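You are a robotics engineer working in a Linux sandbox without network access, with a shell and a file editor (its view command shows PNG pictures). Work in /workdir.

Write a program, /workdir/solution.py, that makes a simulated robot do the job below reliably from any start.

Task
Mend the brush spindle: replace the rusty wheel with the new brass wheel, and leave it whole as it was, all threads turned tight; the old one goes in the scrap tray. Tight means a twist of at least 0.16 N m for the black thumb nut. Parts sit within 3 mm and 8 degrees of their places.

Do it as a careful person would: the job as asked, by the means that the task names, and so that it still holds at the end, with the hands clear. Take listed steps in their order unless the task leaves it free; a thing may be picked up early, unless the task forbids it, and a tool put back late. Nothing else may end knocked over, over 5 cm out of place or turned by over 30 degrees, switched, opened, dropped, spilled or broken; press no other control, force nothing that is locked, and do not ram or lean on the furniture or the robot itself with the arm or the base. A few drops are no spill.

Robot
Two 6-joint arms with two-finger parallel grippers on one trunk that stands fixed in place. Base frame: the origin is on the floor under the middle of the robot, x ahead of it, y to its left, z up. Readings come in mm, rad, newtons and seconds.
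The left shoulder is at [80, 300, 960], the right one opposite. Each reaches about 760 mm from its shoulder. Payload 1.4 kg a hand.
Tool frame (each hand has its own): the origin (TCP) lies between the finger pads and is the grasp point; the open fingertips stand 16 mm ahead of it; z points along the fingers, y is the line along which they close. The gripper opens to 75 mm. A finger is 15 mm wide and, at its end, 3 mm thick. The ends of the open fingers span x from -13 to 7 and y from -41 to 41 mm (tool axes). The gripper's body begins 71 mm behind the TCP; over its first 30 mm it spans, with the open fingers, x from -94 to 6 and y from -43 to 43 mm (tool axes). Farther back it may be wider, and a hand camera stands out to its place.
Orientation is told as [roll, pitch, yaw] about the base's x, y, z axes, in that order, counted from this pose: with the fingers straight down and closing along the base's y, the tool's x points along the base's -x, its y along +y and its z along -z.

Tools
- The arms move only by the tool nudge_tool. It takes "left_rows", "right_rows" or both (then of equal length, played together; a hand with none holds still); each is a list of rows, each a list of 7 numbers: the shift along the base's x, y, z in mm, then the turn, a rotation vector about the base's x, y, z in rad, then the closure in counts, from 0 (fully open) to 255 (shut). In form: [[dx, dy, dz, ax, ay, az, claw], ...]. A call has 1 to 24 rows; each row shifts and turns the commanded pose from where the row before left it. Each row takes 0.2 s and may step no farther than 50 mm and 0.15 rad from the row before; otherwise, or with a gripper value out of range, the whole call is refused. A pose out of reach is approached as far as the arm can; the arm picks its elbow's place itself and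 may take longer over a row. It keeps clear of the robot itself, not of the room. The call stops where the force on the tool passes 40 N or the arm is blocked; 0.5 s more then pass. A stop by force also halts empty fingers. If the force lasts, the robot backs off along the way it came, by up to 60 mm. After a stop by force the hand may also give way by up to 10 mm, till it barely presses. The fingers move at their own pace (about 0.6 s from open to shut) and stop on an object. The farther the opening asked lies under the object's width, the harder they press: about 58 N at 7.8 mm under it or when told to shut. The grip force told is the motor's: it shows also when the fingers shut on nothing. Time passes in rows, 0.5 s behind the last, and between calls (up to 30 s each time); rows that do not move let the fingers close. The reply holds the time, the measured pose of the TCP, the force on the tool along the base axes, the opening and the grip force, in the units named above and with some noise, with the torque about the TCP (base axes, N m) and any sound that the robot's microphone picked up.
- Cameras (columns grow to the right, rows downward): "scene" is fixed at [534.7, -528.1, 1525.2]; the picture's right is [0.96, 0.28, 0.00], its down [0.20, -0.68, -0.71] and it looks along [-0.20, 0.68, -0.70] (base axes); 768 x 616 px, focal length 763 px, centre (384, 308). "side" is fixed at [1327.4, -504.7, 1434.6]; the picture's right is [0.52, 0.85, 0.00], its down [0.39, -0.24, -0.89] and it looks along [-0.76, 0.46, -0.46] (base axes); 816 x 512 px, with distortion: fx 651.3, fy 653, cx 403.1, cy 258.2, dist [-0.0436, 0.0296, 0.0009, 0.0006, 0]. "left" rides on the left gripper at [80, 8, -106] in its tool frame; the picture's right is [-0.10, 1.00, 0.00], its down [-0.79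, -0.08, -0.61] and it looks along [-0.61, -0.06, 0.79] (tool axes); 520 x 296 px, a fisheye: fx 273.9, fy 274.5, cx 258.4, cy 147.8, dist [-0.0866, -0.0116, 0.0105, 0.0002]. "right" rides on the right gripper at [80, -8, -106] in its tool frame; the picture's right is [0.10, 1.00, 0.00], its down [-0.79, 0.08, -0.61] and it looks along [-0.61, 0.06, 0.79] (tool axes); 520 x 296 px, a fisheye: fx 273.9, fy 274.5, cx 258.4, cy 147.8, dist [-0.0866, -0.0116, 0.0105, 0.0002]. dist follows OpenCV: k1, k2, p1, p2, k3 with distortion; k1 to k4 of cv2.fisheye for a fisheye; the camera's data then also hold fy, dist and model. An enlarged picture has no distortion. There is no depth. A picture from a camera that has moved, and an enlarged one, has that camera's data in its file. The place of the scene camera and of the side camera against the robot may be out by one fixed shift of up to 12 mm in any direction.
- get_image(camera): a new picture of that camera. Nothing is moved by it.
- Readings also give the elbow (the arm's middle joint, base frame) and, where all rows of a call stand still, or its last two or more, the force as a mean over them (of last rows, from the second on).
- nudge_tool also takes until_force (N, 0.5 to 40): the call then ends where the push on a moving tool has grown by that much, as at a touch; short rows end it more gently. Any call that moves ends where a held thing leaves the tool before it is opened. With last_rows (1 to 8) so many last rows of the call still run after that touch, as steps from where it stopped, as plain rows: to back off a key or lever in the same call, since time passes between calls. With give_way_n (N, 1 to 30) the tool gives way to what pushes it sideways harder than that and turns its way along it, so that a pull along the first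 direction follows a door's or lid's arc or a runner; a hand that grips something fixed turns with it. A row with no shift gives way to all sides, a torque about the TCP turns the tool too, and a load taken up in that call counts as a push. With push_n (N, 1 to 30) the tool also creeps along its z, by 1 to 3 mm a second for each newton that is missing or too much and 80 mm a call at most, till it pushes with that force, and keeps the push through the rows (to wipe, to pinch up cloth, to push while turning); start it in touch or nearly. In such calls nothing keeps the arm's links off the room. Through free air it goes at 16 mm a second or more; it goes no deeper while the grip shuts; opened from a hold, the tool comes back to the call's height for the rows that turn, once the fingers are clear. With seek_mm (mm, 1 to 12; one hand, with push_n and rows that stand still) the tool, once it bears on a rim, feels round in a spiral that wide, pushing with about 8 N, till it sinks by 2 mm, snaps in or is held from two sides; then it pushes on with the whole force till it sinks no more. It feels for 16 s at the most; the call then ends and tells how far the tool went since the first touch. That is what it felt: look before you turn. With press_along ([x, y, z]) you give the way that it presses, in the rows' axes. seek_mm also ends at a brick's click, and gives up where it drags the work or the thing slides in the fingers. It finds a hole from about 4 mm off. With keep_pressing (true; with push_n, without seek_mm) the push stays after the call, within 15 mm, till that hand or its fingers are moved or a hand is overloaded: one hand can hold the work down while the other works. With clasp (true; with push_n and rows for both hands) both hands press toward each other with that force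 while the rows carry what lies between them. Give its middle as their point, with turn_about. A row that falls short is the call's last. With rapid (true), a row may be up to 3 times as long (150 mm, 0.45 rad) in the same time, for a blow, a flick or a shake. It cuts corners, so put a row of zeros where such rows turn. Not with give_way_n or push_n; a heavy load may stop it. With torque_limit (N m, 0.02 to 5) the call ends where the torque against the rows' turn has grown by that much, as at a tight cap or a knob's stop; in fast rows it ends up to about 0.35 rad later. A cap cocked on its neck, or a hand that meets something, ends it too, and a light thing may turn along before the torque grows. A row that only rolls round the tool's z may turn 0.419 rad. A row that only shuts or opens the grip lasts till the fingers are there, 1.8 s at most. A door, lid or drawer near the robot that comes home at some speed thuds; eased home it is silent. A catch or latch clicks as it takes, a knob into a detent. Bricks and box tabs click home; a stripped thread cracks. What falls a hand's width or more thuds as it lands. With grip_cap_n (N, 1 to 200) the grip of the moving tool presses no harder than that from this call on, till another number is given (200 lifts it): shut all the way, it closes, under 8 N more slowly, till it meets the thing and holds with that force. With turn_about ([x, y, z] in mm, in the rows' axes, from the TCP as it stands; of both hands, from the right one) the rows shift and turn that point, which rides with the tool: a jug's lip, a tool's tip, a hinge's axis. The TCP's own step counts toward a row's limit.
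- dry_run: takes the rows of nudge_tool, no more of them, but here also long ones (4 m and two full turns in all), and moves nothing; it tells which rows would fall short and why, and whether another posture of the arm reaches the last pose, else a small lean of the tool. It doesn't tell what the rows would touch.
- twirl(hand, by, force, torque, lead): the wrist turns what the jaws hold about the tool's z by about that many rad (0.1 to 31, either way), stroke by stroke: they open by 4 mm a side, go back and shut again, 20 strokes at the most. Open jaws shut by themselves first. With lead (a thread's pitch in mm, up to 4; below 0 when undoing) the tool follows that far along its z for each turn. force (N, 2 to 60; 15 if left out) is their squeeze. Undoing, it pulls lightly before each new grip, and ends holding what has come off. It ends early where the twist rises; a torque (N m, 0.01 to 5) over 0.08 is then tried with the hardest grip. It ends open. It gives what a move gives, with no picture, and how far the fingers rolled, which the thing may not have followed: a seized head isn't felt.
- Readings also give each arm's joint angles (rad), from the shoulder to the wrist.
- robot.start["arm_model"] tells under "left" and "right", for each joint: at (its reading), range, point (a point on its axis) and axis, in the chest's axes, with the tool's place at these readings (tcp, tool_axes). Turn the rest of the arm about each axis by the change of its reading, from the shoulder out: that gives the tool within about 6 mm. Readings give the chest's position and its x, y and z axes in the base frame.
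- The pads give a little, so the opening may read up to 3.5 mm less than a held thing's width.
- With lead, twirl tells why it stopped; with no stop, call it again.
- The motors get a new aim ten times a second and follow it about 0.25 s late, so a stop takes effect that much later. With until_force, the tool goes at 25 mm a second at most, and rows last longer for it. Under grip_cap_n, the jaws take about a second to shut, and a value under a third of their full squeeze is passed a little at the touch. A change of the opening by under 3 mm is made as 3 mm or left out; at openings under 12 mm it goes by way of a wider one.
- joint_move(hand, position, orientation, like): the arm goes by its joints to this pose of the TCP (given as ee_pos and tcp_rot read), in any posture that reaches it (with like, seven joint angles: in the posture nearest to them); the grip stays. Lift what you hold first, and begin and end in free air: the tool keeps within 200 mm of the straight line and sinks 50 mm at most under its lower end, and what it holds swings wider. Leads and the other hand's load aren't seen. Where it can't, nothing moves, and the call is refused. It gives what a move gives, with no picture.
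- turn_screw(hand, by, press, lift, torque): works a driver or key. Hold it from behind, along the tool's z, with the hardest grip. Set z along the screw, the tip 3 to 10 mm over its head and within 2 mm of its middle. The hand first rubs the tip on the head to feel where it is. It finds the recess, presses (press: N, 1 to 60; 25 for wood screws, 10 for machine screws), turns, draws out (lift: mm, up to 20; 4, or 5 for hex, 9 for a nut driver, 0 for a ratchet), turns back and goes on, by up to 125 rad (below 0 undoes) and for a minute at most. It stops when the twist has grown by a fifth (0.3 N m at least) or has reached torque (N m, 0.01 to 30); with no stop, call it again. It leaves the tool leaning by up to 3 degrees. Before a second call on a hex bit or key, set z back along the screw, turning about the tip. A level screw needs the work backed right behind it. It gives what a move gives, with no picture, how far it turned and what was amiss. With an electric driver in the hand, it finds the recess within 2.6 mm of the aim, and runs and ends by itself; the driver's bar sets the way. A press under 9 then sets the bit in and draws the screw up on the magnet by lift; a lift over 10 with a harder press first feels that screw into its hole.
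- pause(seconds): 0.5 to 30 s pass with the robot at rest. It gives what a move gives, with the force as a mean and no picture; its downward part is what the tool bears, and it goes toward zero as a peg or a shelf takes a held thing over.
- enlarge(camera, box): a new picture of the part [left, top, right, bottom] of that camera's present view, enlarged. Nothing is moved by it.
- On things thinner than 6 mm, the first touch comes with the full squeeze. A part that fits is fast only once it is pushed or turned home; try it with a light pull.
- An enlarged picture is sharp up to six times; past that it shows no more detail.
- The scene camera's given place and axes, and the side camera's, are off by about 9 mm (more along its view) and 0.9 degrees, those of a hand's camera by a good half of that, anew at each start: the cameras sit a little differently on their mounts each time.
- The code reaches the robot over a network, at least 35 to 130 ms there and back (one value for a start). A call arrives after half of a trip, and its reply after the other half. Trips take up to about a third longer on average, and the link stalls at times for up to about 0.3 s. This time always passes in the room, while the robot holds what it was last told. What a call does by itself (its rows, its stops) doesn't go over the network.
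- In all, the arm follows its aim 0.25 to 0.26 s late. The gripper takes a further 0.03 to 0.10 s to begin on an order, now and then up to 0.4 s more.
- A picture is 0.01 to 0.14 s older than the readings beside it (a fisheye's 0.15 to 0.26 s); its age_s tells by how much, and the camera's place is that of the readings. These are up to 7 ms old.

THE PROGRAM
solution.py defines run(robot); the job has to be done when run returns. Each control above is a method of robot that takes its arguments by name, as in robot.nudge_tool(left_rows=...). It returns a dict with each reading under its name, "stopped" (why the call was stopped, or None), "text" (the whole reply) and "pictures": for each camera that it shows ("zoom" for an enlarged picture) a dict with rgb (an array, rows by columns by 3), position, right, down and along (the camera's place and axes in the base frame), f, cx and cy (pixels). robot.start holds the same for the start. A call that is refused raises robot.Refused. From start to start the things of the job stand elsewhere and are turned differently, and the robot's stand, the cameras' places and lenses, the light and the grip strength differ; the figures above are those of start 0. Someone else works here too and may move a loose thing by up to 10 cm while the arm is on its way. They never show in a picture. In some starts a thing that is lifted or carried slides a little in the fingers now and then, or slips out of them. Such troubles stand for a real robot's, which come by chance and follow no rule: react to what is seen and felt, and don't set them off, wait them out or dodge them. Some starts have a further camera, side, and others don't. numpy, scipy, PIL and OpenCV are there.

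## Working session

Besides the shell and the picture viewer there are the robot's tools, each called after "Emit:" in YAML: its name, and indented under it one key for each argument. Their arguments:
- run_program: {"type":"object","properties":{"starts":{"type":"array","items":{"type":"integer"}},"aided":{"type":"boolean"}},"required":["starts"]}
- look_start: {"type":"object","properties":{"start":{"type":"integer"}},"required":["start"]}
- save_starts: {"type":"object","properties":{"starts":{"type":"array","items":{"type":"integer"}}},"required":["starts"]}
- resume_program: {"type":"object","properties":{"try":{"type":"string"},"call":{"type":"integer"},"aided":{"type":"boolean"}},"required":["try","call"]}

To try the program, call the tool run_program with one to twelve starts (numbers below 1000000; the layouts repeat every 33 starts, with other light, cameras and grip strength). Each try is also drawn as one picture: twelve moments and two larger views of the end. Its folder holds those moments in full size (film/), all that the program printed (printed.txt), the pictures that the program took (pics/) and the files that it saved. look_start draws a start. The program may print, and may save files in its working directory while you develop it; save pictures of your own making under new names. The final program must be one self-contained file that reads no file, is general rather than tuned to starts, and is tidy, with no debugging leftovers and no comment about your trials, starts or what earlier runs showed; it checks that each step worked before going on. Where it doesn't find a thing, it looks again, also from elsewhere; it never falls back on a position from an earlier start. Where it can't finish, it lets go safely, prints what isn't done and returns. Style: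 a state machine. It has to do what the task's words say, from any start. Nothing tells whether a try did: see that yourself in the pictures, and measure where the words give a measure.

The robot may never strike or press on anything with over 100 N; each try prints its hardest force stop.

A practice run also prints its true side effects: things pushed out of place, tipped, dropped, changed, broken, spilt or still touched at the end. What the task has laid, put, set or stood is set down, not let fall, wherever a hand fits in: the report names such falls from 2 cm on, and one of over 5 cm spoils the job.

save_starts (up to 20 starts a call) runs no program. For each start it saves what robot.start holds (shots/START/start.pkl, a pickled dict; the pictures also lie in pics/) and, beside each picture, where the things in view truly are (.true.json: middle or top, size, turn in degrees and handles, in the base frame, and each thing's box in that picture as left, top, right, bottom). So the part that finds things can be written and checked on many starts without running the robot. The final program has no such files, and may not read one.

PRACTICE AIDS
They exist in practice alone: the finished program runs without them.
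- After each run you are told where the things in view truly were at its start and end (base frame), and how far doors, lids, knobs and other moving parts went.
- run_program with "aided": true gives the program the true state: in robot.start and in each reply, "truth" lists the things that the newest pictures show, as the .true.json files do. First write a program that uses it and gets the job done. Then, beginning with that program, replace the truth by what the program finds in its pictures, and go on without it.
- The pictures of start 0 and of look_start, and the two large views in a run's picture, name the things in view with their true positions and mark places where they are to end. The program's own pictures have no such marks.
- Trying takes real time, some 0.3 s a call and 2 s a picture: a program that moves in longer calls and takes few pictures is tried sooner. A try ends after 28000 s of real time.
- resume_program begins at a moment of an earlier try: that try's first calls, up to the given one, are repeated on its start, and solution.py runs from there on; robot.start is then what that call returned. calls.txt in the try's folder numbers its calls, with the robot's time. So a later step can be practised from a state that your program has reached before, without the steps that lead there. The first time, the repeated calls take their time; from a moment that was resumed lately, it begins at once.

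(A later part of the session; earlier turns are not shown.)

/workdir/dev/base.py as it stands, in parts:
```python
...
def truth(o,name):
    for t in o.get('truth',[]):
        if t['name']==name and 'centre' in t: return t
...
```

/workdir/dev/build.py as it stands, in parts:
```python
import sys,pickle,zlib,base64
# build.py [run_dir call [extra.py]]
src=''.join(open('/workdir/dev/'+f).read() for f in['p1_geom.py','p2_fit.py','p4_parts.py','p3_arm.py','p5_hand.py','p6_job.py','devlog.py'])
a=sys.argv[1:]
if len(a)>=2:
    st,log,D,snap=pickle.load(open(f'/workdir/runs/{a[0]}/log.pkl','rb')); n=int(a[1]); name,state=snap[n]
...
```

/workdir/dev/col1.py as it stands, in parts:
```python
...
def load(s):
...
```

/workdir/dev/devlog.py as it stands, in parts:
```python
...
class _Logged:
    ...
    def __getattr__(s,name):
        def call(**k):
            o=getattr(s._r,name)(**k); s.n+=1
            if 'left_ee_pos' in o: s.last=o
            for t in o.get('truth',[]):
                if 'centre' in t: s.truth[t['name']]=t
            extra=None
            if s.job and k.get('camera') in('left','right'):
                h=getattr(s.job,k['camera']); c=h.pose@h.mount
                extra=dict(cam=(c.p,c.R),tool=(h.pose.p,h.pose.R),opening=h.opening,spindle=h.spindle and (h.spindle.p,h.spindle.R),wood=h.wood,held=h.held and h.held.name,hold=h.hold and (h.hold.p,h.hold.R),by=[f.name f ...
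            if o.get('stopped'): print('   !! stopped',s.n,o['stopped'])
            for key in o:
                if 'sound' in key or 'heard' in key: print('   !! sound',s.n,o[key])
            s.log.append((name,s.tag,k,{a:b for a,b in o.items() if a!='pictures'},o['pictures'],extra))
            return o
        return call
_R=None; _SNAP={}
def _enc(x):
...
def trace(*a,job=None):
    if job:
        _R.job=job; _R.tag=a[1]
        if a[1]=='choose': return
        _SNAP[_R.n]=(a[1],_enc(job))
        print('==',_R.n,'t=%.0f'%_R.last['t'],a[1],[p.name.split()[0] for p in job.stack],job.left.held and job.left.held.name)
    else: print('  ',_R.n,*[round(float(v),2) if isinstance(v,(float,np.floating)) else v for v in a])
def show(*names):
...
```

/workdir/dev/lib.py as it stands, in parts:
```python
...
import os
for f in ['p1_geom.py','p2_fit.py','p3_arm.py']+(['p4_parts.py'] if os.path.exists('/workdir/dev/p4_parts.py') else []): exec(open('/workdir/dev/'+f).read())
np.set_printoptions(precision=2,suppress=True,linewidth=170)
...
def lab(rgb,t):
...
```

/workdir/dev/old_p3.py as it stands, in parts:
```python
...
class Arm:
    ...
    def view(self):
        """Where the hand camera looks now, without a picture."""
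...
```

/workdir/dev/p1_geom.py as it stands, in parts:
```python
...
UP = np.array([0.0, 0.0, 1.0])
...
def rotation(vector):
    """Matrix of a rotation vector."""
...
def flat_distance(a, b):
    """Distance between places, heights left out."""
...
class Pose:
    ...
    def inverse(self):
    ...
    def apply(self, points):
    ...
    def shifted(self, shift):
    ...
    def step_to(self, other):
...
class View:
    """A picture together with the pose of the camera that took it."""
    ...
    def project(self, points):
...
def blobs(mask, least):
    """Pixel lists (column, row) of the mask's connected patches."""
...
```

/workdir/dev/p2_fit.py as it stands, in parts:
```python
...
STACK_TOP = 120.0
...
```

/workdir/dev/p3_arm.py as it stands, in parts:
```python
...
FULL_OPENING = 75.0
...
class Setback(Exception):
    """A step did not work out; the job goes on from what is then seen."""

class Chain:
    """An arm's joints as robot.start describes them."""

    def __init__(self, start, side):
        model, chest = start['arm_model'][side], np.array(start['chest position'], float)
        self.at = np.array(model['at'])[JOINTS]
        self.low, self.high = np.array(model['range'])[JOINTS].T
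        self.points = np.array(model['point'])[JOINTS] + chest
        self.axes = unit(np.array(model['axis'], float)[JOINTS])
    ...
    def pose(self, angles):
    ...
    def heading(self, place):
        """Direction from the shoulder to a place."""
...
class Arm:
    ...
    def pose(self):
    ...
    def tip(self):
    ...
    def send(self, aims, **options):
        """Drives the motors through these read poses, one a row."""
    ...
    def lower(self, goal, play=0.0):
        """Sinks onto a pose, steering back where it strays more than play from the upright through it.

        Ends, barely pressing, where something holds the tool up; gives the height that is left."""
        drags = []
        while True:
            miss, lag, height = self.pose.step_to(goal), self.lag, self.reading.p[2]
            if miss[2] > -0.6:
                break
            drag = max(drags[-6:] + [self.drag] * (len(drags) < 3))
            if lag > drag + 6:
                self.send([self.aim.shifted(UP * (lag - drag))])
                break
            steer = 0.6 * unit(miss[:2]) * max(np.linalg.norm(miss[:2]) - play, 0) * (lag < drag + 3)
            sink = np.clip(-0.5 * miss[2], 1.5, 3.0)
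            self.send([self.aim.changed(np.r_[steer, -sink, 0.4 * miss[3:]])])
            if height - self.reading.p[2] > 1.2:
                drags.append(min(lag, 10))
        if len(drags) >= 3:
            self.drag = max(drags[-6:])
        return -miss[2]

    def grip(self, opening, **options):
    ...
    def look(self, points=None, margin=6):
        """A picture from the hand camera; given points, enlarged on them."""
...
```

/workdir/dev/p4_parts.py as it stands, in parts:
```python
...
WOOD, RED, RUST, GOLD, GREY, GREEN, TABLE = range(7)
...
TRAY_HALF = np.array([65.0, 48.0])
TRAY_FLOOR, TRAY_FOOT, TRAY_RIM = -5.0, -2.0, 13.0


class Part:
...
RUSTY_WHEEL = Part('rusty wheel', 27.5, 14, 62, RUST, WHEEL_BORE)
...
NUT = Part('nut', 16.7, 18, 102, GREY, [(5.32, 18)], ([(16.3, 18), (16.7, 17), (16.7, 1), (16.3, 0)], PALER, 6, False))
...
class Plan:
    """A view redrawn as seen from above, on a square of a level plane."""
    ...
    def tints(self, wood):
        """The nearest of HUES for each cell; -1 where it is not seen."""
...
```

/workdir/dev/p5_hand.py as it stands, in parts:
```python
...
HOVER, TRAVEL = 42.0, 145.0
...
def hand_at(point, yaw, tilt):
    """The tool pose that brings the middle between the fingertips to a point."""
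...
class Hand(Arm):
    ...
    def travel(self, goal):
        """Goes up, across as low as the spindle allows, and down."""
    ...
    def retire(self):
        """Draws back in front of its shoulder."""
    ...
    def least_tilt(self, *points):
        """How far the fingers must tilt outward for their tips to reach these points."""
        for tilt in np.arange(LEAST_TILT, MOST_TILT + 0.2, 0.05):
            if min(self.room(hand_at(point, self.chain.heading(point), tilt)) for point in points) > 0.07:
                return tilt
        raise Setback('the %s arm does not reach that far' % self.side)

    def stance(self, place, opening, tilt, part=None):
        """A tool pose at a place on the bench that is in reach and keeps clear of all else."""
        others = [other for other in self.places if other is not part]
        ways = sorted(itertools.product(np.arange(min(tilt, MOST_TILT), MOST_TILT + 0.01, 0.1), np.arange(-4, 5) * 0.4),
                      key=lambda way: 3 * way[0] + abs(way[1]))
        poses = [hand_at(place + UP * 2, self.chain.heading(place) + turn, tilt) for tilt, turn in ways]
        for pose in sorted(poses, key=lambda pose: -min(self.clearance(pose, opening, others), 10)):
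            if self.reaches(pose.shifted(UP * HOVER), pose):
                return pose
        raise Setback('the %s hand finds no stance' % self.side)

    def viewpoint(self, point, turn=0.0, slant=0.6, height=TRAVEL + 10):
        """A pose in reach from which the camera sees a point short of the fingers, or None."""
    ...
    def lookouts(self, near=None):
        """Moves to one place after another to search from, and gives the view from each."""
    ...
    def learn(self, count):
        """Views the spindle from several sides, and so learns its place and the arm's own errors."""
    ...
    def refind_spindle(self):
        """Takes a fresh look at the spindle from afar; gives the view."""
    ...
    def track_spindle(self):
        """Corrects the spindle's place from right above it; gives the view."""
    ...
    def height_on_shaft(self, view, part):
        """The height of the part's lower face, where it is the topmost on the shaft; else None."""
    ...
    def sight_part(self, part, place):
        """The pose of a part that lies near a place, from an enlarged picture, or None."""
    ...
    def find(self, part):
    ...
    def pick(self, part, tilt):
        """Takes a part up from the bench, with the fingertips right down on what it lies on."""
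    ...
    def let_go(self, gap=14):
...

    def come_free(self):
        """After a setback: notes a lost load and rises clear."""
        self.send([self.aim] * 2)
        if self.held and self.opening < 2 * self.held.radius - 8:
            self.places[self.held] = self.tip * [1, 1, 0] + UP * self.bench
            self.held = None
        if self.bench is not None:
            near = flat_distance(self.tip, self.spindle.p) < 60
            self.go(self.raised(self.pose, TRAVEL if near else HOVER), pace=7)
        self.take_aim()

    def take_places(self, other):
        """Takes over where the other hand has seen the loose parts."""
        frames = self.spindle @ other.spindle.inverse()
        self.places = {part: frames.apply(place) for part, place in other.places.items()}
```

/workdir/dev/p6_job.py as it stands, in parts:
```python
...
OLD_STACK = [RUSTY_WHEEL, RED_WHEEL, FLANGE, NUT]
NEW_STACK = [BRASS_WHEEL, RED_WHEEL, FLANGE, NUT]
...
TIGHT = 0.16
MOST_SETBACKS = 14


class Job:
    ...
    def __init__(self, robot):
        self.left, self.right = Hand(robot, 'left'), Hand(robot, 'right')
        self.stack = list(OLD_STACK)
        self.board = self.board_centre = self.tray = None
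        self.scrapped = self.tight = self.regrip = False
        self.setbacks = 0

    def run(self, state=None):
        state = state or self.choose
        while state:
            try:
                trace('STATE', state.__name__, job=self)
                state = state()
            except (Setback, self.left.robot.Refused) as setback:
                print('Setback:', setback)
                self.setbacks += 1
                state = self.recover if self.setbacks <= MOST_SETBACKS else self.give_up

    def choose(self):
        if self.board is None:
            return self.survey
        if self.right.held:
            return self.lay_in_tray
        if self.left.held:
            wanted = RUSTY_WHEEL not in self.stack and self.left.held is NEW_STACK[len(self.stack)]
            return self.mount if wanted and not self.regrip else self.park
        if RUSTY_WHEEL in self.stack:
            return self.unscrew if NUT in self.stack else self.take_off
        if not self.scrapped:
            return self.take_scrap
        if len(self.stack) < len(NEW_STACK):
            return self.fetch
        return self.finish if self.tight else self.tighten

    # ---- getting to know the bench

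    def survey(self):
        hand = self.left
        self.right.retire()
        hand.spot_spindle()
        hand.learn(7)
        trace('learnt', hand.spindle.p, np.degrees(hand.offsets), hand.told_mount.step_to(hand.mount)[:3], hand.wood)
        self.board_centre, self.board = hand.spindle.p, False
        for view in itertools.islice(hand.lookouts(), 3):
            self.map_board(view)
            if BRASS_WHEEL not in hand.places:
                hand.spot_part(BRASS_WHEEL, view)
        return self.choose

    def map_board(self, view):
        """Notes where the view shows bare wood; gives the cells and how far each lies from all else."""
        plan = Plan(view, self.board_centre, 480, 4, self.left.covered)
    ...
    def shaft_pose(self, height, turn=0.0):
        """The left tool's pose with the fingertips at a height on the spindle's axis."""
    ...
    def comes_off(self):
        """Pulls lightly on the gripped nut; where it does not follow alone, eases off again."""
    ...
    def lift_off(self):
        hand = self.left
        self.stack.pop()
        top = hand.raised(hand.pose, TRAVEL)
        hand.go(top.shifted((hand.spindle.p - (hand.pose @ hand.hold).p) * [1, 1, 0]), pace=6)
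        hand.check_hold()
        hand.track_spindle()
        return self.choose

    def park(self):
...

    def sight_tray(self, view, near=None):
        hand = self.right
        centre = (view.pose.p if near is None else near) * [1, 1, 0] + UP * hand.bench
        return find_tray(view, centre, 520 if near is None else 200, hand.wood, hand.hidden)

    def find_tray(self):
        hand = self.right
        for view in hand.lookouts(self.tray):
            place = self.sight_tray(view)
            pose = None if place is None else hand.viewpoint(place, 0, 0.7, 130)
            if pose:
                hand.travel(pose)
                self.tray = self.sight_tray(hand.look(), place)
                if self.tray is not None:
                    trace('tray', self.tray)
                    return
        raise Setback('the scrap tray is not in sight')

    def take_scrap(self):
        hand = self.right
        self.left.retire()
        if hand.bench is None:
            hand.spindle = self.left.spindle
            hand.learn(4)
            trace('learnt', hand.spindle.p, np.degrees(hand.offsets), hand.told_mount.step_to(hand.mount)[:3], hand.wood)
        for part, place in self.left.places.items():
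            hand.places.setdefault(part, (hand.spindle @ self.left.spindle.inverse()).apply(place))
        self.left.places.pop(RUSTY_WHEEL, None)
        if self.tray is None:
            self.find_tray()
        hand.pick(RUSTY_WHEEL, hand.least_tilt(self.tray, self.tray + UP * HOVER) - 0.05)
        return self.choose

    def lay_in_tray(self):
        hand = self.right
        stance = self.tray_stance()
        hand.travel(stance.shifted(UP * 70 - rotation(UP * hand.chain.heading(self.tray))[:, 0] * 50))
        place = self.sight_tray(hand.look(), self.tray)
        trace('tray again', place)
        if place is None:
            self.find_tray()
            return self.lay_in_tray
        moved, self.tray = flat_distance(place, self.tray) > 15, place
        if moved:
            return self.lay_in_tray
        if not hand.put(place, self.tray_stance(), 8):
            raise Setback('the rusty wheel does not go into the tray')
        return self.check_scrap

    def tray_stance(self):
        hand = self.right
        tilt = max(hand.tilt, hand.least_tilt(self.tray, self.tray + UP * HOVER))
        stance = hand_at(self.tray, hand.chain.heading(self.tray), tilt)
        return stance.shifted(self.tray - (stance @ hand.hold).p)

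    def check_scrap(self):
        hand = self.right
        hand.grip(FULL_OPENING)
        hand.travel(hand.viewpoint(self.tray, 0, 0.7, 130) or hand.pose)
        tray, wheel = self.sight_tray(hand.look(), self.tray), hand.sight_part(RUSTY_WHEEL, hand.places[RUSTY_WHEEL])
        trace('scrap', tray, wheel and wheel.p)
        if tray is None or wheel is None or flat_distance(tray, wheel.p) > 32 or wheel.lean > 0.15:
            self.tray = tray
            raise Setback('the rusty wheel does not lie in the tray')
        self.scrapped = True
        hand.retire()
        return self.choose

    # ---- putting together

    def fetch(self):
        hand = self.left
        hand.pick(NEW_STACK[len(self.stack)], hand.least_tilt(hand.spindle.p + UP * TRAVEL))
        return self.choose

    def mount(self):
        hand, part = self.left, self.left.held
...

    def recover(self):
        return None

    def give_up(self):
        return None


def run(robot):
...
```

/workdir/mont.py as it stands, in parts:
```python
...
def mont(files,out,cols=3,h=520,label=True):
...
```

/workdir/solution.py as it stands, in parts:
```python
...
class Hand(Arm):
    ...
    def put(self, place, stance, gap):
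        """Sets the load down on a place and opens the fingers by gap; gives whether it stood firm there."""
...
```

```bash
cd /workdir/dev && python3 - <<'E'
def sub(f,a,b):
    s=open(f).read(); assert s.count(a)==1,(f,a,s.count(a)); open(f,'w').write(s.replace(a,b))
f='p6_job.py'
sub(f,'''        self.stack = list(OLD_STACK)
        self.board = self.board_centre = self.tray = None
        self.scrapped = self.tight = self.regrip = False
''','''        self.hand, self.part, self.stack = self.left, NUT, list(OLD_STACK)
        self.board = self.board_centre = self.tray = None
        self.scrapped = self.tight = self.regrip = self.askew = False
''')
sub(f,'''        if self.left.held:
            wanted = RUSTY_WHEEL not in self.stack and self.left.held is NEW_STACK[len(self.stack)]
            return self.mount if wanted and not self.regrip else self.park
        if RUSTY_WHEEL in self.stack:
            return self.unscrew if NUT in self.stack else self.take_off
        if not self.scrapped:
            return self.take_scrap
        if len(self.stack) < len(NEW_STACK):
            return self.fetch
        return self.finish if self.tight else self.tighten
''','''        if self.left.held:
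            wanted = self.stack + [self.part] == NEW_STACK[:len(self.stack) + 1]
            return self.mount if wanted and not self.regrip else self.park
        if RUSTY_WHEEL in self.stack or self.askew:
            self.part = self.stack[-1]
            return self.unscrew if self.part is NUT else self.take_off
        if not self.scrapped:
            self.part = RUSTY_WHEEL
            return self.take_scrap
        if self.stack != NEW_STACK:
            self.part = NEW_STACK[len(self.stack)]
            return self.fetch
        return self.finish if self.tight else self.tighten

    def use(self, hand):
        """Gives the bench over to one hand; the other draws back."""
        if hand is not self.hand:
            self.hand.retire()
            if hand.bench is None:
                hand.spindle = self.hand.spindle
                hand.learn(4)
                trace('learnt', hand.spindle.p, np.degrees(hand.offsets), hand.told_mount.step_to(hand.mount)[:3], hand.wood)
            else:
                hand.refind_spindle()
            hand.take_places(self.hand)
            self.hand = hand
        return hand
''')
sub(f,'''        hand = self.right
        self.left.retire()
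        if hand.bench is None:
            hand.spindle = self.left.spindle
            hand.learn(4)
            trace('learnt', hand.spindle.p, np.degrees(hand.offsets), hand.told_mount.step_to(hand.mount)[:3], hand.wood)
        for part, place in self.left.places.items():
            hand.places.setdefault(part, (hand.spindle @ self.left.spindle.inverse()).apply(place))
        self.left.places.pop(RUSTY_WHEEL, None)
        if self.tray is None:
            self.find_tray()
        hand.pick(RUSTY_WHEEL, hand.least_tilt(self.tray, self.tray + UP * HOVER) - 0.05)
        return self.choose
''','''        hand = self.use(self.right)
        if self.tray is None:
            self.find_tray()
        tilt = hand.least_tilt(self.tray, self.tray + UP * HOVER) - 0.05
        try:
            hand.pick(RUSTY_WHEEL, tilt)
        except OutOfReach:
            return self.fetch
        return self.choose
''')
sub(f,'''        hand = self.left
        hand.pick(NEW_STACK[len(self.stack)], hand.least_tilt(hand.spindle.p + UP * TRAVEL))
''','''        hand = self.use(self.left)
        hand.pick(self.part, hand.least_tilt(hand.spindle.p + UP * TRAVEL))
''')
sub(f,'''        self.scrapped = True
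        hand.retire()
''','''        self.scrapped = True
''')
sub(f,'''        self.stack.pop()
''','''        self.stack.pop()
        self.askew = False
''')
sub(f,'''    def recover(self):
        return None

    def give_up(self):
        return None
''','''    def come_free(self):
        """Lifts the working hand clear; a nut that is still on the thread stays there."""
        hand = self.hand
        hand.check_grip()
        if hand.held is NUT and flat_distance(hand.tip, hand.spindle.p) < 10 and (
                hand.tip[2] < hand.spindle.p[2] + STACK_TOP and not self.comes_off()):
            hand.let_go()
        hand.rise()
        self.stack = [part for part in self.stack if part is not hand.held]

    def recover(self):
        """Finds out where the spindle and the part that was being handled now are."""
        hand = self.hand
        self.come_free()
        if self.board is None or hand is self.right:
            return self.choose
        hand.refind_spindle()
        if not hand.held:
            hand.grip(FULL_OPENING)
            hand.travel(self.shaft_pose(TRAVEL))
            height = hand.height_on_shaft(hand.track_spindle(), self.part)
            if height is None:
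                hand.find(self.part)
            else:
                hand.places.pop(self.part, None)
            self.stack = [part for part in self.stack if part is not self.part] + [self.part] * (height is not None)
            self.askew = self.part is not NUT and height not in (None, self.part.seat)
        return self.choose

    def give_up(self):
        hand = self.hand
        for step in (self.come_free, self.set_down, hand.retire):
            try:
                step()
            except (Setback, hand.robot.Refused) as setback:
                print('Setback:', setback)
        undone = ['lay the rusty wheel in the scrap tray'] * (not self.scrapped)
        undone += ['take the %s off' % part.name for part in self.stack[::-1] if RUSTY_WHEEL in self.stack]
        undone += ['mount the ' + part.name for part in NEW_STACK if part not in self.stack or RUSTY_WHEEL in self.stack]
        print('Not done:', ', '.join(undone + ['tighten the nut']))
        return None

    def set_down(self):
        """Puts down whatever the working hand holds, on the board."""
        hand = self.hand
        if hand.held and hand is self.left:
            self.park()
        elif hand.held:
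            hand.lower(hand.pose.shifted(UP * (hand.bench - 20 - hand.tip[2])))
            hand.let_go()
''')
f='p5_hand.py'
sub(f,'''    def come_free(self):
        """After a setback: notes a lost load and rises clear."""
        self.send([self.aim] * 2)
        if self.held and self.opening < 2 * self.held.radius - 8:
            self.places[self.held] = self.tip * [1, 1, 0] + UP * self.bench
            self.held = None
        if self.bench''','''    def check_grip(self):
        """Notes a lost load, and where to look for it first."""
        self.send([self.aim] * 3)
        if self.held and self.opening < 2 * self.held.radius - 8:
            self.places[self.held] = self.tip * [1, 1, 0] + UP * self.bench
            self.held = None

    def rise(self):
        """Goes straight up till the hand is clear of what it worked on."""
        if self.bench''')
sub(f,"raise Setback('the %s arm does not reach that far' % self.side)","raise OutOfReach('the %s arm does not reach that far' % self.side)")
sub(f,"raise Setback('the %s hand finds no stance' % self.side)","raise OutOfReach('the %s hand finds no stance' % self.side)")
sub('p3_arm.py','''class Chain:''','''class OutOfReach(Setback):
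    """The arm cannot get at a place."""


class Chain:''')
# dev: truth tracking, compact
sub('devlog.py','''            for t in o.get('truth',[]):
                if 'centre' in t: s.truth[t['name']]=t
''','''            for t in o.get('truth',[]):
                if 'centre' in t and any(w in t['name'] for w in('wheel','flange','thumb nut','green brush','scrap tray')): s.truth[t['name']]=t
''')
sub('devlog.py',"job.left.held and job.left.held.name)","job.hand.held and job.hand.held.name, [x[1:] for x in show(job.part.name.split()[0].replace('nut','black').replace('flange','silver'))])")
E
cat > r1.py <<'E'
def resumed(r,job,name):
    job.hand,job.part,job.askew=job.left,RUSTY_WHEEL,False
    job.left.aim_known=job.right.aim_known=True
    job.run(job.choose)
E
python3 build.py 010_start0 315 r1.py; grep -n "n0" lib.py
```

```text
18:    n0=0
22:            out[i+1+n0]=(View(p,Pose(*x['cam']) if x else None),x,l)
```

Emit:
resume_program:
  try: "010_start0"
  call: 315
  aided: true

```text
start 0: the program did not end by itself; ended at 16568 s after 19724 calls; force stops 0; side effects: funnel tipped; funnel was pushed out of place; bs worn is still touched; funnel was dropped, not set down; picture: runs/011_start0/film.png
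truly, at the start (base frame, mm): brass wheel middle [326.0, 192.0, 756.0], turned -11.0 degrees; red scouring wheel middle [445.0, 226.0, 832.0], turned -45.0 degrees; silver clamp flange middle [445.0, 226.0, 845.0], turned -45.0 degrees; black thumb nut middle [445.0, 226.0, 860.0], turned -45.0 degrees; rusty wheel middle [445.0, 226.0, 818.0], turned -45.0 degrees; scrap tray top [547.0, -78.0, 744.0], turned -44.0 degrees; funnel middle [438.0, -509.0, 872.0], turned -5.0 degrees; dark hardboard middle [364.0, 272.0, 744.0], turned -45.0 degrees; scrap tray middle [547.0, -78.0, 751.0], turned -44.0 degrees; green brush spindle middle [445.0, 226.0, 804.0], turned -45.0 degrees; waste jar middle [615.0, -573.0, 884.0], turned -55.0 degrees; lid middle [615.0, -573.0, 954.0], turned -55.0 degrees; brush spindle leaflet middle [518.0, 545.0, 873.0], turned -47.0 degrees
truly, at the end (base frame, mm): brass wheel middle [326.0, 192.0, 756.0], turned -11.0 degrees; red scouring wheel middle [422.0, 78.0, 756.0], turned -66.0 degrees; silver clamp flange middle [393.0, 364.0, 755.0], turned -29.0 degrees; black thumb nut middle [319.0, 304.0, 758.0], turned 20.0 degrees; rusty wheel middle [468.0, -113.0, 940.0], turned -111.0 degrees; scrap tray top [547.0, -78.0, 744.0], turned -44.0 degrees; scrap tray middle [547.0, -78.0, 751.0], turned -44.0 degrees; funnel middle [568.0, -222.0, 737.0], turned 83.0 degrees; dark hardboard middle [364.0, 272.0, 744.0], turned -45.0 degrees; green brush spindle middle [446.0, 226.0, 804.0], turned -45.0 degrees; folded grey t-shirt middle [721.0, 66.0, 771.0], turned -44.0 degrees; folded grey t-shirt middle [725.0, 58.0, 750.0], turned -46.0 degrees; brush spindle leaflet middle [518.0, 545.0, 873.0], turned -47.0 degrees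; teal t-shirt middle [163.0, 676.0, 779.0], its own corners (two of the hem, then the upper outer ends) [[211.0, 665.0, 745.0], [157.0, 667.0, 745.0], [101.0, 777.0, 745.0], [167.0, 723.0, 745.0]], the middle of its top edge [155.0, 713.0, 802.0], 16% lying open
9.0, 13)]
   19792 tray again None
   19804 tray [528.56 -83.68 746.15]
== 19804 t=16213 lay_in_tray [] rusty wheel [([459.0, -111.0, 897.0], -109.0, 14)]
   19806 tray again None
   19818 tray [528.86 -83.46 746.15]
== 19818 t=16227 lay_in_tray [] rusty wheel [([460.0, -112.0, 896.0], -110.0, 13)]
   19820 tray again None
   19832 tray [529.51 -85.01 746.15]
== 19832 t=16240 lay_in_tray [] rusty wheel [([463.0, -112.0, 897.0], -109.0, 13)]
   19834 tray again None
   19846 tray [528.35 -84.1  746.15]
== 19846 t=16253 lay_in_tray [] rusty wheel [([460.0, -112.0, 896.0], -109.0, 13)]
   19848 tray again None
   19860 tray [528.24 -85.04 746.15]
== 19860 t=16267 lay_in_tray [] rusty wheel [([459.0, -112.0, 896.0], -110.0, 13)]
   19862 tray again None
   19874 tray [528.15 -83.39 746.15]
== 19874 t=16280 lay_in_tray [] rusty wheel [([460.0, -113.0, 896.0], -109.0, 13)]
   19876 tray again None
   19888 tray [529.42 -83.21 746.15]
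== 19888 t=16299 lay_in_tray [] rusty wheel [([462.0, -114.0, 897.0], -110.0, 13)]
   19890 tray again None
   19902 tray [527.89 -84.59 746.15]
== 19902 t=16325 lay_in_tray [] rusty wheel [([460.0, -112.0, 897.0], -109.0, 13)]
   19904 tray again None
   19916 tray [529.05 -84.23 746.15]
== 19916 t=16359 lay_in_tray [] rusty wheel [([460.0, -111.0, 896.0], -109.0, 13)]
   19918 tray again None
   19930 tray [528.68 -83.5  746.15]
== 19930 t=16390 lay_in_tray [] rusty wheel [([458.0, -113.0, 896.0], -109.0, 13)]
   19932 tray again None
   19944 tray [529.   -84.04 746.15]
== 19944 t=16404 lay_in_tray [] rusty wheel [([460.0, -111.0, 897.0], -109.0, 13)]
   19946 tray again None
   19958 tray [529.07 -83.65 746.15]
== 19958 t=16442 lay_in_tray [] rusty wheel [([460.0, -113.0, 896.0], -109.0, 13)]
   19960 tray again None
   19978 tray [529.75 -84.07 746.15]
== 19978 t=16480 lay_in_tray [] rusty wheel [([460.0, -107.0, 897.0], -109.0, 14)]
   19980 tray again None
   19992 tray [528.85 -83.77 746.15]
== 19992 t=16494 lay_in_tray [] rusty wheel [([459.0, -114.0, 896.0], -110.0, 13)]
   19994 tray again None
   20006 tray [527.24 -86.21 746.15]
== 20006 t=16507 lay_in_tray [] rusty wheel [([460.0, -113.0, 896.0], -109.0, 14)]
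   20008 tray again None
   20020 tray [528.26 -84.72 746.15]
== 20020 t=16521 lay_in_tray [] rusty wheel [([458.0, -112.0, 897.0], -109.0, 13)]
   20022 tray again None
   20034 tray [527.8  -84.53 746.15]
== 20034 t=16564 lay_in_tray [] rusty wheel [([458.0, -111.0, 898.0], -109.0, 14)]
   20036 tray again None
```

```bash
cd /workdir/runs/011_start0; ls -la . | head -12; ls pics | wc -l; du -sh .; df -h /workdir | tail -1; head -40 printed.txt | cut -c1-170; grep -n "Setback\|stopped\|sound" printed.txt | head
```

```text
total 2740
drwxr-xr-x  4 agent agent    4096 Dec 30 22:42 .
drwxr-xr-x 12 agent agent    4096 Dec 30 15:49 ..
-rw-r--r--  1 agent agent  494192 Jan  1  1970 calls.txt
drwxr-xr-x  2 agent agent    4096 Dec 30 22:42 film
-rw-r--r--  1 agent agent 1331461 Jan  1  1970 film.png
drwxr-xr-x  2 agent agent  524288 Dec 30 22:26 pics
-rw-r--r--  1 agent agent  340871 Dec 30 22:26 printed.txt
-rw-r--r--  1 agent agent   82770 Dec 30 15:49 solution.py
14702
1.8G	.
/dev/vda        252G  3.7G   78G   5% /
== 315 t=384 take_scrap [] None []
   332 learnt [434.2  226.02 751.15] [ 0.01 -0.03  0.67  2.75  0.3  -1.44] [ 1.36  2.62 -0.1 ] [ 0.26 -0.35]
   338 tray [530.09 -83.18 746.15]
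   368 touch rusty wheel 1.01 [0. 0. 0.]
== 371 t=442 lay_in_tray [] rusty wheel [([527.0, 136.0, 785.0], -59.0, 1)]
   374 tray again [527.09 -86.18 746.15]
   394 put rusty wheel -0.89 [ 3.95  1.88 -0.35]
== 396 t=466 check_scrap [] None [([543.0, -84.0, 751.0], -102.0, 0)]
   402 scrap None [526.47 -87.65 746.15]
Setback: the rusty wheel does not lie in the tray
== 402 t=470 recover [] None [([543.0, -84.0, 751.0], -102.0, 0)]
== 404 t=472 take_scrap [] None [([543.0, -84.0, 751.0], -102.0, 0)]
   431 tray [ 439.47 -524.68  746.15]
   456 touch rusty wheel -7.24 [ 1.46  1.11 -0.05]
   460 hold rusty wheel 48 0 [ 0.99  0.4  -0.2 ] 1.55
== 460 t=533 lay_in_tray [] rusty wheel [([539.0, -86.0, 782.0], -102.0, 1)]
   463 tray again None
   472 tray [527.49 -84.82 746.15]
== 472 t=549 lay_in_tray [] rusty wheel [([471.0, -108.0, 881.0], -100.0, 5)]
   474 tray again None
   480 tray [528.12 -83.18 746.15]
== 480 t=556 lay_in_tray [] rusty wheel [([474.0, -112.0, 877.0], -101.0, 5)]
   482 tray again None
   488 tray [529.15 -81.89 746.15]
== 488 t=562 lay_in_tray [] rusty wheel [([475.0, -112.0, 876.0], -102.0, 5)]
   490 tray again None
   496 tray [529.84 -84.55 746.15]
== 496 t=568 lay_in_tray [] rusty wheel [([476.0, -111.0, 877.0], -102.0, 4)]
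   498 tray again None
   504 tray [527.15 -82.72 746.15]
== 504 t=575 lay_in_tray [] rusty wheel [([476.0, -113.0, 877.0], -102.0, 5)]
   506 tray again None
   512 tray [528.46 -82.37 746.15]
== 512 t=581 lay_in_tray [] rusty wheel [([474.0, -112.0, 877.0], -101.0, 5)]
   514 tray again None
   520 tray [528.88 -81.79 746.15]
== 520 t=587 lay_in_tray [] rusty wheel [([474.0, -112.0, 877.0], -102.0, 5)]
   522 tray again None
   528 tray [529.88 -84.66 746.15]
== 528 t=593 lay_in_tray [] rusty wheel [([476.0, -111.0, 877.0], -101.0, 5)]
10:Setback: the rusty wheel does not lie in the tray
```

View /workdir/runs/011_start0/film.png

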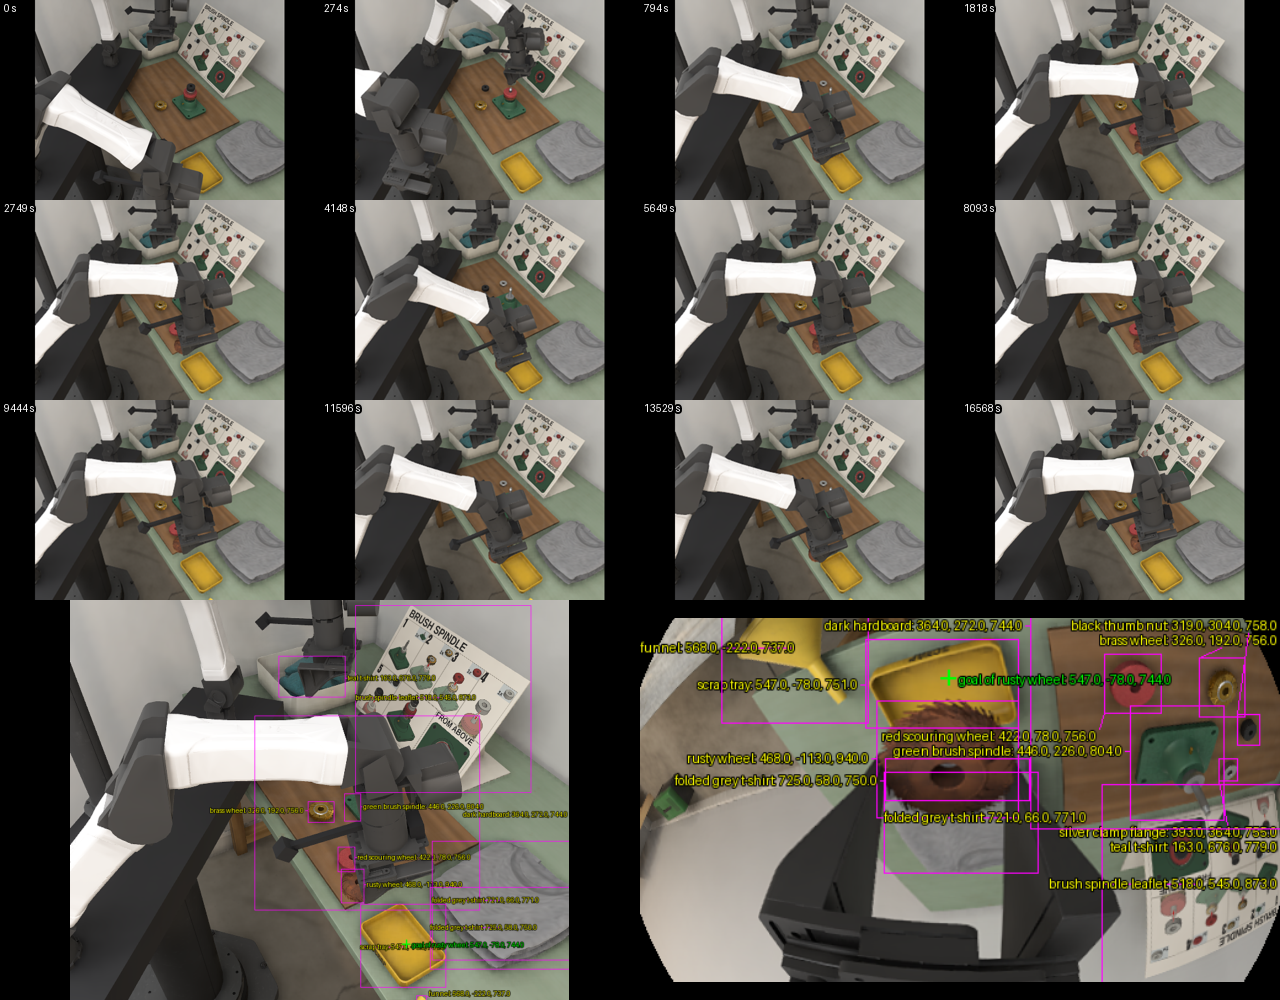

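```bash
cd /workdir/runs/011_start0; mkdir -p keep; ls pics | awk -F_ '$1+0<=480' | while read f; do mv pics/$f keep/; done; rm -rf pics; mv keep pics; ls pics | grep png | tr '\n' ' '; cd /workdir/dev; python3 - <<'E'
def sub(f,a,b):
    s=open(f).read(); assert s.count(a)==1,(f,a,s.count(a)); open(f,'w').write(s.replace(a,b))
sub('devlog.py','''            o=getattr(s._r,name)(**k); s.n+=1
''','''            if len(s.log)>=LIMIT: raise RuntimeError('dev call limit')
            o=getattr(s._r,name)(**k); s.n+=1
''')
sub('devlog.py','_R=None; _SNAP={}','_R=None; _SNAP={}; LIMIT=1300')
sub('p6_job.py','''        state = state or self.choose
        while state:
            try:
                trace('STATE', state.__name__, job=self)
                state = state()
            except (Setback, self.left.robot.Refused) as setback:
                print('Setback:', setback)
                self.setbacks += 1
                state = self.recover if self.setbacks <= MOST_SETBACKS else self.give_up
''','''        state, setbacks = state or self.choose, 0
        for _ in range(MOST_STATES):
            try:
                trace('STATE', state.__name__, job=self)
                state = state()
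            except (Setback, self.left.robot.Refused) as setback:
                print('Setback:', setback)
                state, setbacks = self.recover, setbacks + 1
            if state is None:
                return
            if setbacks > MOST_SETBACKS:
                break
        self.give_up()
''')
sub('p6_job.py','        self.setbacks = 0\n','')
sub('p6_job.py','MOST_SETBACKS = 14\n','MOST_STATES, MOST_SETBACKS = 150, 14\n')
sub('p6_job.py',"""['tighten the nut']))
        return None
""","""['tighten the nut']))
""")
sub('p3_arm.py','''        drags = []
        while True:
''','''        drags = []
        for _ in range(90):
''')
E
grep -n "while" p[1-6]_*.py | grep -v p5_job0; ls /workdir/shots | tr '\n' ' '
```

```text
360_zoom.png 361_zoom.png 364_zoom.png 365_zoom.png 368_zoom.png 372_zoom.png 375_right.png 378_right.png 382_zoom.png 385_right.png 386_zoom.png 389_zoom.png 415_right.png 443_right.png 444_zoom.png 450_right.png 453_right.png 456_right.png 459_right.png 462_right.png 465_right.png 469_right.png 472_right.png 475_right.png 479_zoom.png p5_hand.py:183:            while (spindle := self.calibrate(sightings, pose)) is None:
p6_job.py:107:        while np.isfinite(cost.min()):
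p6_job.py:153:        while hand.tip[2] < low + 3 and -hand.lag < hand.drag + 5:
0 1 10 11 12 13 14 15 16 17 18 19 2 20 21 22 23 24 25 26 27 28 29 3 30 31 32 4 5 6 7 8 9 
```

```bash
cd /workdir; python3 - <<'E'
import json,glob,numpy as np,os
for s in sorted(map(int,os.listdir('shots'))):
    T={}
    for f in glob.glob(f'shots/{s}/pics/*.true.json'):
        d=json.load(open(f)); d=d if isinstance(d,list) else d.get('things',d.get('truth'))
        for t in d:
            if 'centre' in t and 'size' in t: T[t['name']]=t
    if 'green brush spindle' not in T: print(s,'?',list(T)); continue
    sp=np.array(T['green brush spindle']['centre'][:2]); tr=np.array(T['scrap tray']['centre'][:2]) if 'scrap tray' in T else np.array([np.nan]*2)
    oth=[(n[:14],[int(v) for v in t['centre'][:2]],int(t['foot_top_z'][1])) for n,t in T.items() if not any(w in n for w in('wheel','flange','thumb','brush sp','scrap','hardboard')) and t['foot_top_z'][1]>790 and t['centre'][0]<850 and abs(t['centre'][1])<800]
    print(s,sp.astype(int),tr,int(np.nan_to_num(np.linalg.norm(sp-tr))),oth)
E
```

```text
0 [445 226] [547. -78.] 320 [('funnel', [438, -509], 935), ('waste jar', [615, -573], 958), ('lid', [615, -573], 961)]
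1 [445 156] [ 559. -150.] 326 []
2 [516 156] [ 605. -129.] 298 [('white wash bas', [219, 608], 814)]
3 [481 191] [ 554. -102.] 301 []
4 [516 226] [631. -83.] 329 []
5 [481 191] [ 580. -100.] 307 []
6 [481 120] [ 603. -200.] 342 [('white wash bas', [184, 573], 814)]
7 [516 156] [nan nan] 0 []
8 [516 226] [625. -87.] 331 []
9 [516 156] [ 611. -132.] 303 []
10 [516 156] [ 604. -122.] 291 [('white wash bas', [219, 608], 814)]
11 [481 191] [ 611. -128.] 344 []
12 [375 156] [ 488. -153.] 329 []
13 [516 156] [nan nan] 0 [('white wash bas', [219, 608], 814)]
14 [516 226] [nan nan] 0 []
15 [516 226] [625. -85.] 329 [('funnel', [509, -509], 935), ('waste jar', [686, -573], 958), ('lid', [686, -573], 961)]
16 [481 120] [ 580. -169.] 305 [('white wash bas', [184, 573], 814)]
17 [516 156] [ 605. -144.] 312 []
18 [516 156] [nan nan] 0 [('white wash bas', [219, 608], 814)]
19 [516 156] [ 616. -136.] 308 [('white wash bas', [219, 608], 814)]
20 [516 156] [nan nan] 0 []
21 [481 191] [ 590. -117.] 326 [('white wash bas', [184, 643], 814)]
22 [552 262] [681. -58.] 345 [('funnel', [544, -474], 935), ('waste jar', [721, -537], 958), ('lid', [721, -537], 961)]
23 [516 156] [ 593. -138.] 303 []
24 [375 156] [ 480. -151.] 324 []
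25 [481 120] [ 567. -159.] 291 [('white wash bas', [184, 573], 814)]
26 [445 156] [ 557. -153.] 328 []
27 [516 156] [nan nan] 0 []
28 [516 156] [ 597. -135.] 302 []
29 [481 191] [ 576. -115.] 320 [('white wash bas', [184, 643], 814)]
30 [516 226] [ 625. -103.] 346 []
31 [481 191] [ 603. -129.] 342 [('white wash bas', [184, 643], 814)]
32 [516 156] [ 616. -148.] 320 []
```

```bash
cd /workdir/runs/011_start0/pics; python3 - <<'E'
exec(open('/workdir/dev/lib.py').read())
fs=['378_right','415_right','443_right','450_right','453_right','456_right','459_right','462_right','465_right','469_right','472_right','475_right']
mont([lab(np.array(Image.open(f+'.png').convert('RGB')),f) for f in fs],'/tmp/m.png',3,260)
E
```

```text
(no output)
```

View /tmp/m.png

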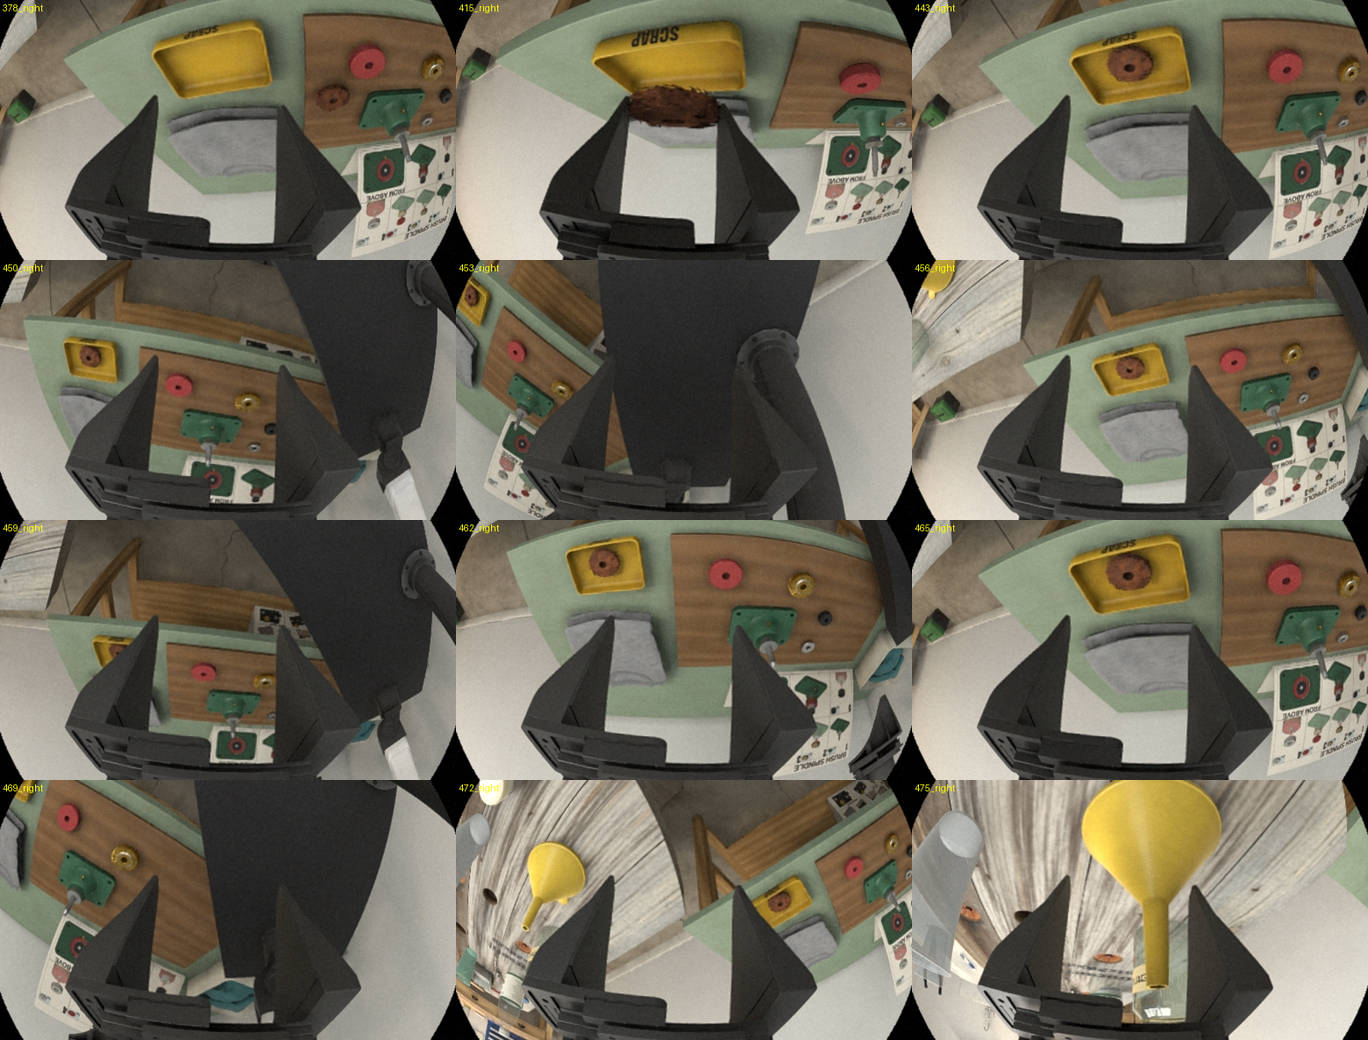

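```bash
cd /workdir/dev; python3 - <<'E'
def sub(f,a,b):
    s=open(f).read(); assert s.count(a)==1,(f,a,s.count(a)); open(f,'w').write(s.replace(a,b))
s=open('p4_parts.py').read()
i=s.index('def find_tray')
s=s[:i]+'''def filled(mask):
    """The convex hulls of a mask's larger patches."""
    hulls = np.zeros(mask.shape, np.uint8)
    for patch in blobs(ndimage.binary_opening(mask), 100):
        cv2.fillConvexPoly(hulls, cv2.convexHull(patch.astype(np.int32)), 1)
    return hulls > 0


def tray_place(view, centre, wood, hidden):
    """The middle of the tray's floor, if it stands within TRAY_RANGE of a point on the board; else None."""
    plans = [Plan(view, centre + UP * z, TRAY_RANGE + 100, 3, hidden) for z in (TRAY_FOOT, TRAY_RIM)]
    yellow = np.array([filled(plan.tints(wood) == GOLD) for plan in plans])
    inside, outside = yellow.all(0), (~yellow & [plan.seen for plan in plans]).any(0)
    near = flat_distance(plans[0].points, centre) < TRAY_RANGE
    steps = plans[0].steps[abs(plans[0].steps) <= 105]
    best, place = 0.4, None
    for yaw in np.arange(0, np.pi, np.pi / 24):
        beyond = (abs(np.stack(np.meshgrid(steps, steps), -1) @ rotation(UP * yaw)[:2, :2]) - TRAY_HALF + 2).max(-1)
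        shape = ((beyond < 0) * 1.0 - ((beyond > 0) & (beyond < 20))) / (beyond < 0).sum()
        score = near * (cv2.filter2D(inside.astype(np.float32), -1, shape)
                        - cv2.filter2D(outside.astype(np.float32), -1, np.maximum(shape, 0)))
        if score.max() > best:
            best, place = score.max(), plans[0].points.reshape(-1, 3)[score.argmax()]
    trace('tray score', best, place)
    return None if place is None else place + UP * (TRAY_FLOOR - TRAY_FOOT)
'''
s=s.replace('TRAY_FLOOR, TRAY_FOOT, TRAY_RIM = -5.0, -2.0, 13.0\n','TRAY_FLOOR, TRAY_FOOT, TRAY_RIM = -5.0, -2.0, 13.0\nTRAY_RANGE = 490\n')
open('p4_parts.py','w').write(s)
s=open('p6_job.py').read()
i,j=s.index('    def sight_tray'),s.index('    def take_scrap')
s=s[:i]+'''    def view_tray(self, place):
        """Views the tray from close by; gives its place, or None where it is not near there."""
        hand = self.right
        for _ in range(3):
            pose = None if place is None else hand.viewpoint(place, 0, 0.7, 140)
            if pose is None:
                break
            hand.travel(pose)
            before, place = place, tray_place(hand.look(), hand.spindle.p, hand.wood, hand.hidden)
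            if place is not None and flat_distance(place, before) < 25:
                return place
        return None

    def find_tray(self):
        hand = self.right
        hints = (tray_place(view, hand.spindle.p, hand.wood, hand.hidden) for view in hand.lookouts())
        for hint in itertools.chain([self.tray], hints):
            self.tray = self.view_tray(hint)
            if self.tray is not None:
                return
        raise Setback('the scrap tray is not in sight')

'''+s[j:]
i,j=s.index('    def lay_in_tray'),s.index('    # ---- putting together')
s=s[:i]+'''    def lay_in_tray(self):
        hand = self.right
        self.find_tray()
        tilt = max(np.pi - hand.hold.lean, hand.least_tilt(self.tray, self.tray + UP * HOVER))
        stance = hand_at(self.tray, hand.chain.heading(self.tray), tilt)
        if not hand.put(self.tray, stance.shifted(self.tray - (stance @ hand.hold).p), 8):
            raise Setback('the rusty wheel does not go into the tray')
        return self.check_scrap

    def check_scrap(self):
        hand = self.right
        hand.grip(FULL_OPENING)
        self.find_tray()
        wheel = hand.sight_part(RUSTY_WHEEL, hand.places[RUSTY_WHEEL])
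        trace('scrap', self.tray, wheel and wheel.p)
        if wheel is None or flat_distance(self.tray, wheel.p) > 32 or wheel.lean > 0.15:
            raise Setback('the rusty wheel does not lie in the tray')
        self.scrapped = True
        return self.choose

'''+s[j:]
open('p6_job.py','w').write(s)
E
cat > /tmp/a.py <<'E'
trace=lambda *a:print('   ',*a)
exec(open('/workdir/dev/lib.py').read())
import glob
for f in sorted(glob.glob('/workdir/runs/011_start0/pics/*_right.png')):
    d=json.load(open(f[:-4]+'.json')); d['rgb']=np.array(Image.open(f).convert('RGB'))
    v=View(d); t=time.time()
    def hid(view,p):
        px=view.project(p); return (px[:,1]>110)&((px[:,0]<185)&(px[:,0]>70)|(px[:,0]>305)&(px[:,0]<410))|(px[:,1]>230)
    print(f[-13:],end=''); tray_place(v,np.array([440,226,749.]),np.array([.26,-.35]),hid)
print(time.time()-t)
E
python3 /tmp/a.py
```

```text
375_right.png    tray score 0.52324665 [560. -68. 747.]
378_right.png    tray score 0.7940948 [563. -71. 747.]
385_right.png    tray score 0.6958235 [560. -65. 747.]
415_right.png    tray score 0.7328605 [557. -47. 747.]
443_right.png    tray score 0.7987568 [563. -71. 747.]
450_right.png    tray score 0.4 None
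453_right.png    tray score 0.62411344 [542. -56. 747.]
456_right.png    tray score 0.8471237 [569. -77. 747.]
459_right.png    tray score 0.4 None
462_right.png    tray score 0.8896769 [563. -71. 747.]
465_right.png    tray score 0.81008667 [563. -74. 747.]
469_right.png    tray score 0.4 None
472_right.png    tray score 0.4 None
475_right.png    tray score 0.4 None
0.8422708511352539
```

```bash
cd /workdir/dev; sed -i 's/LIMIT=1300/LIMIT=700/' devlog.py; python3 build.py 010_start0 315 r1.py
```

```text
(no output)
```

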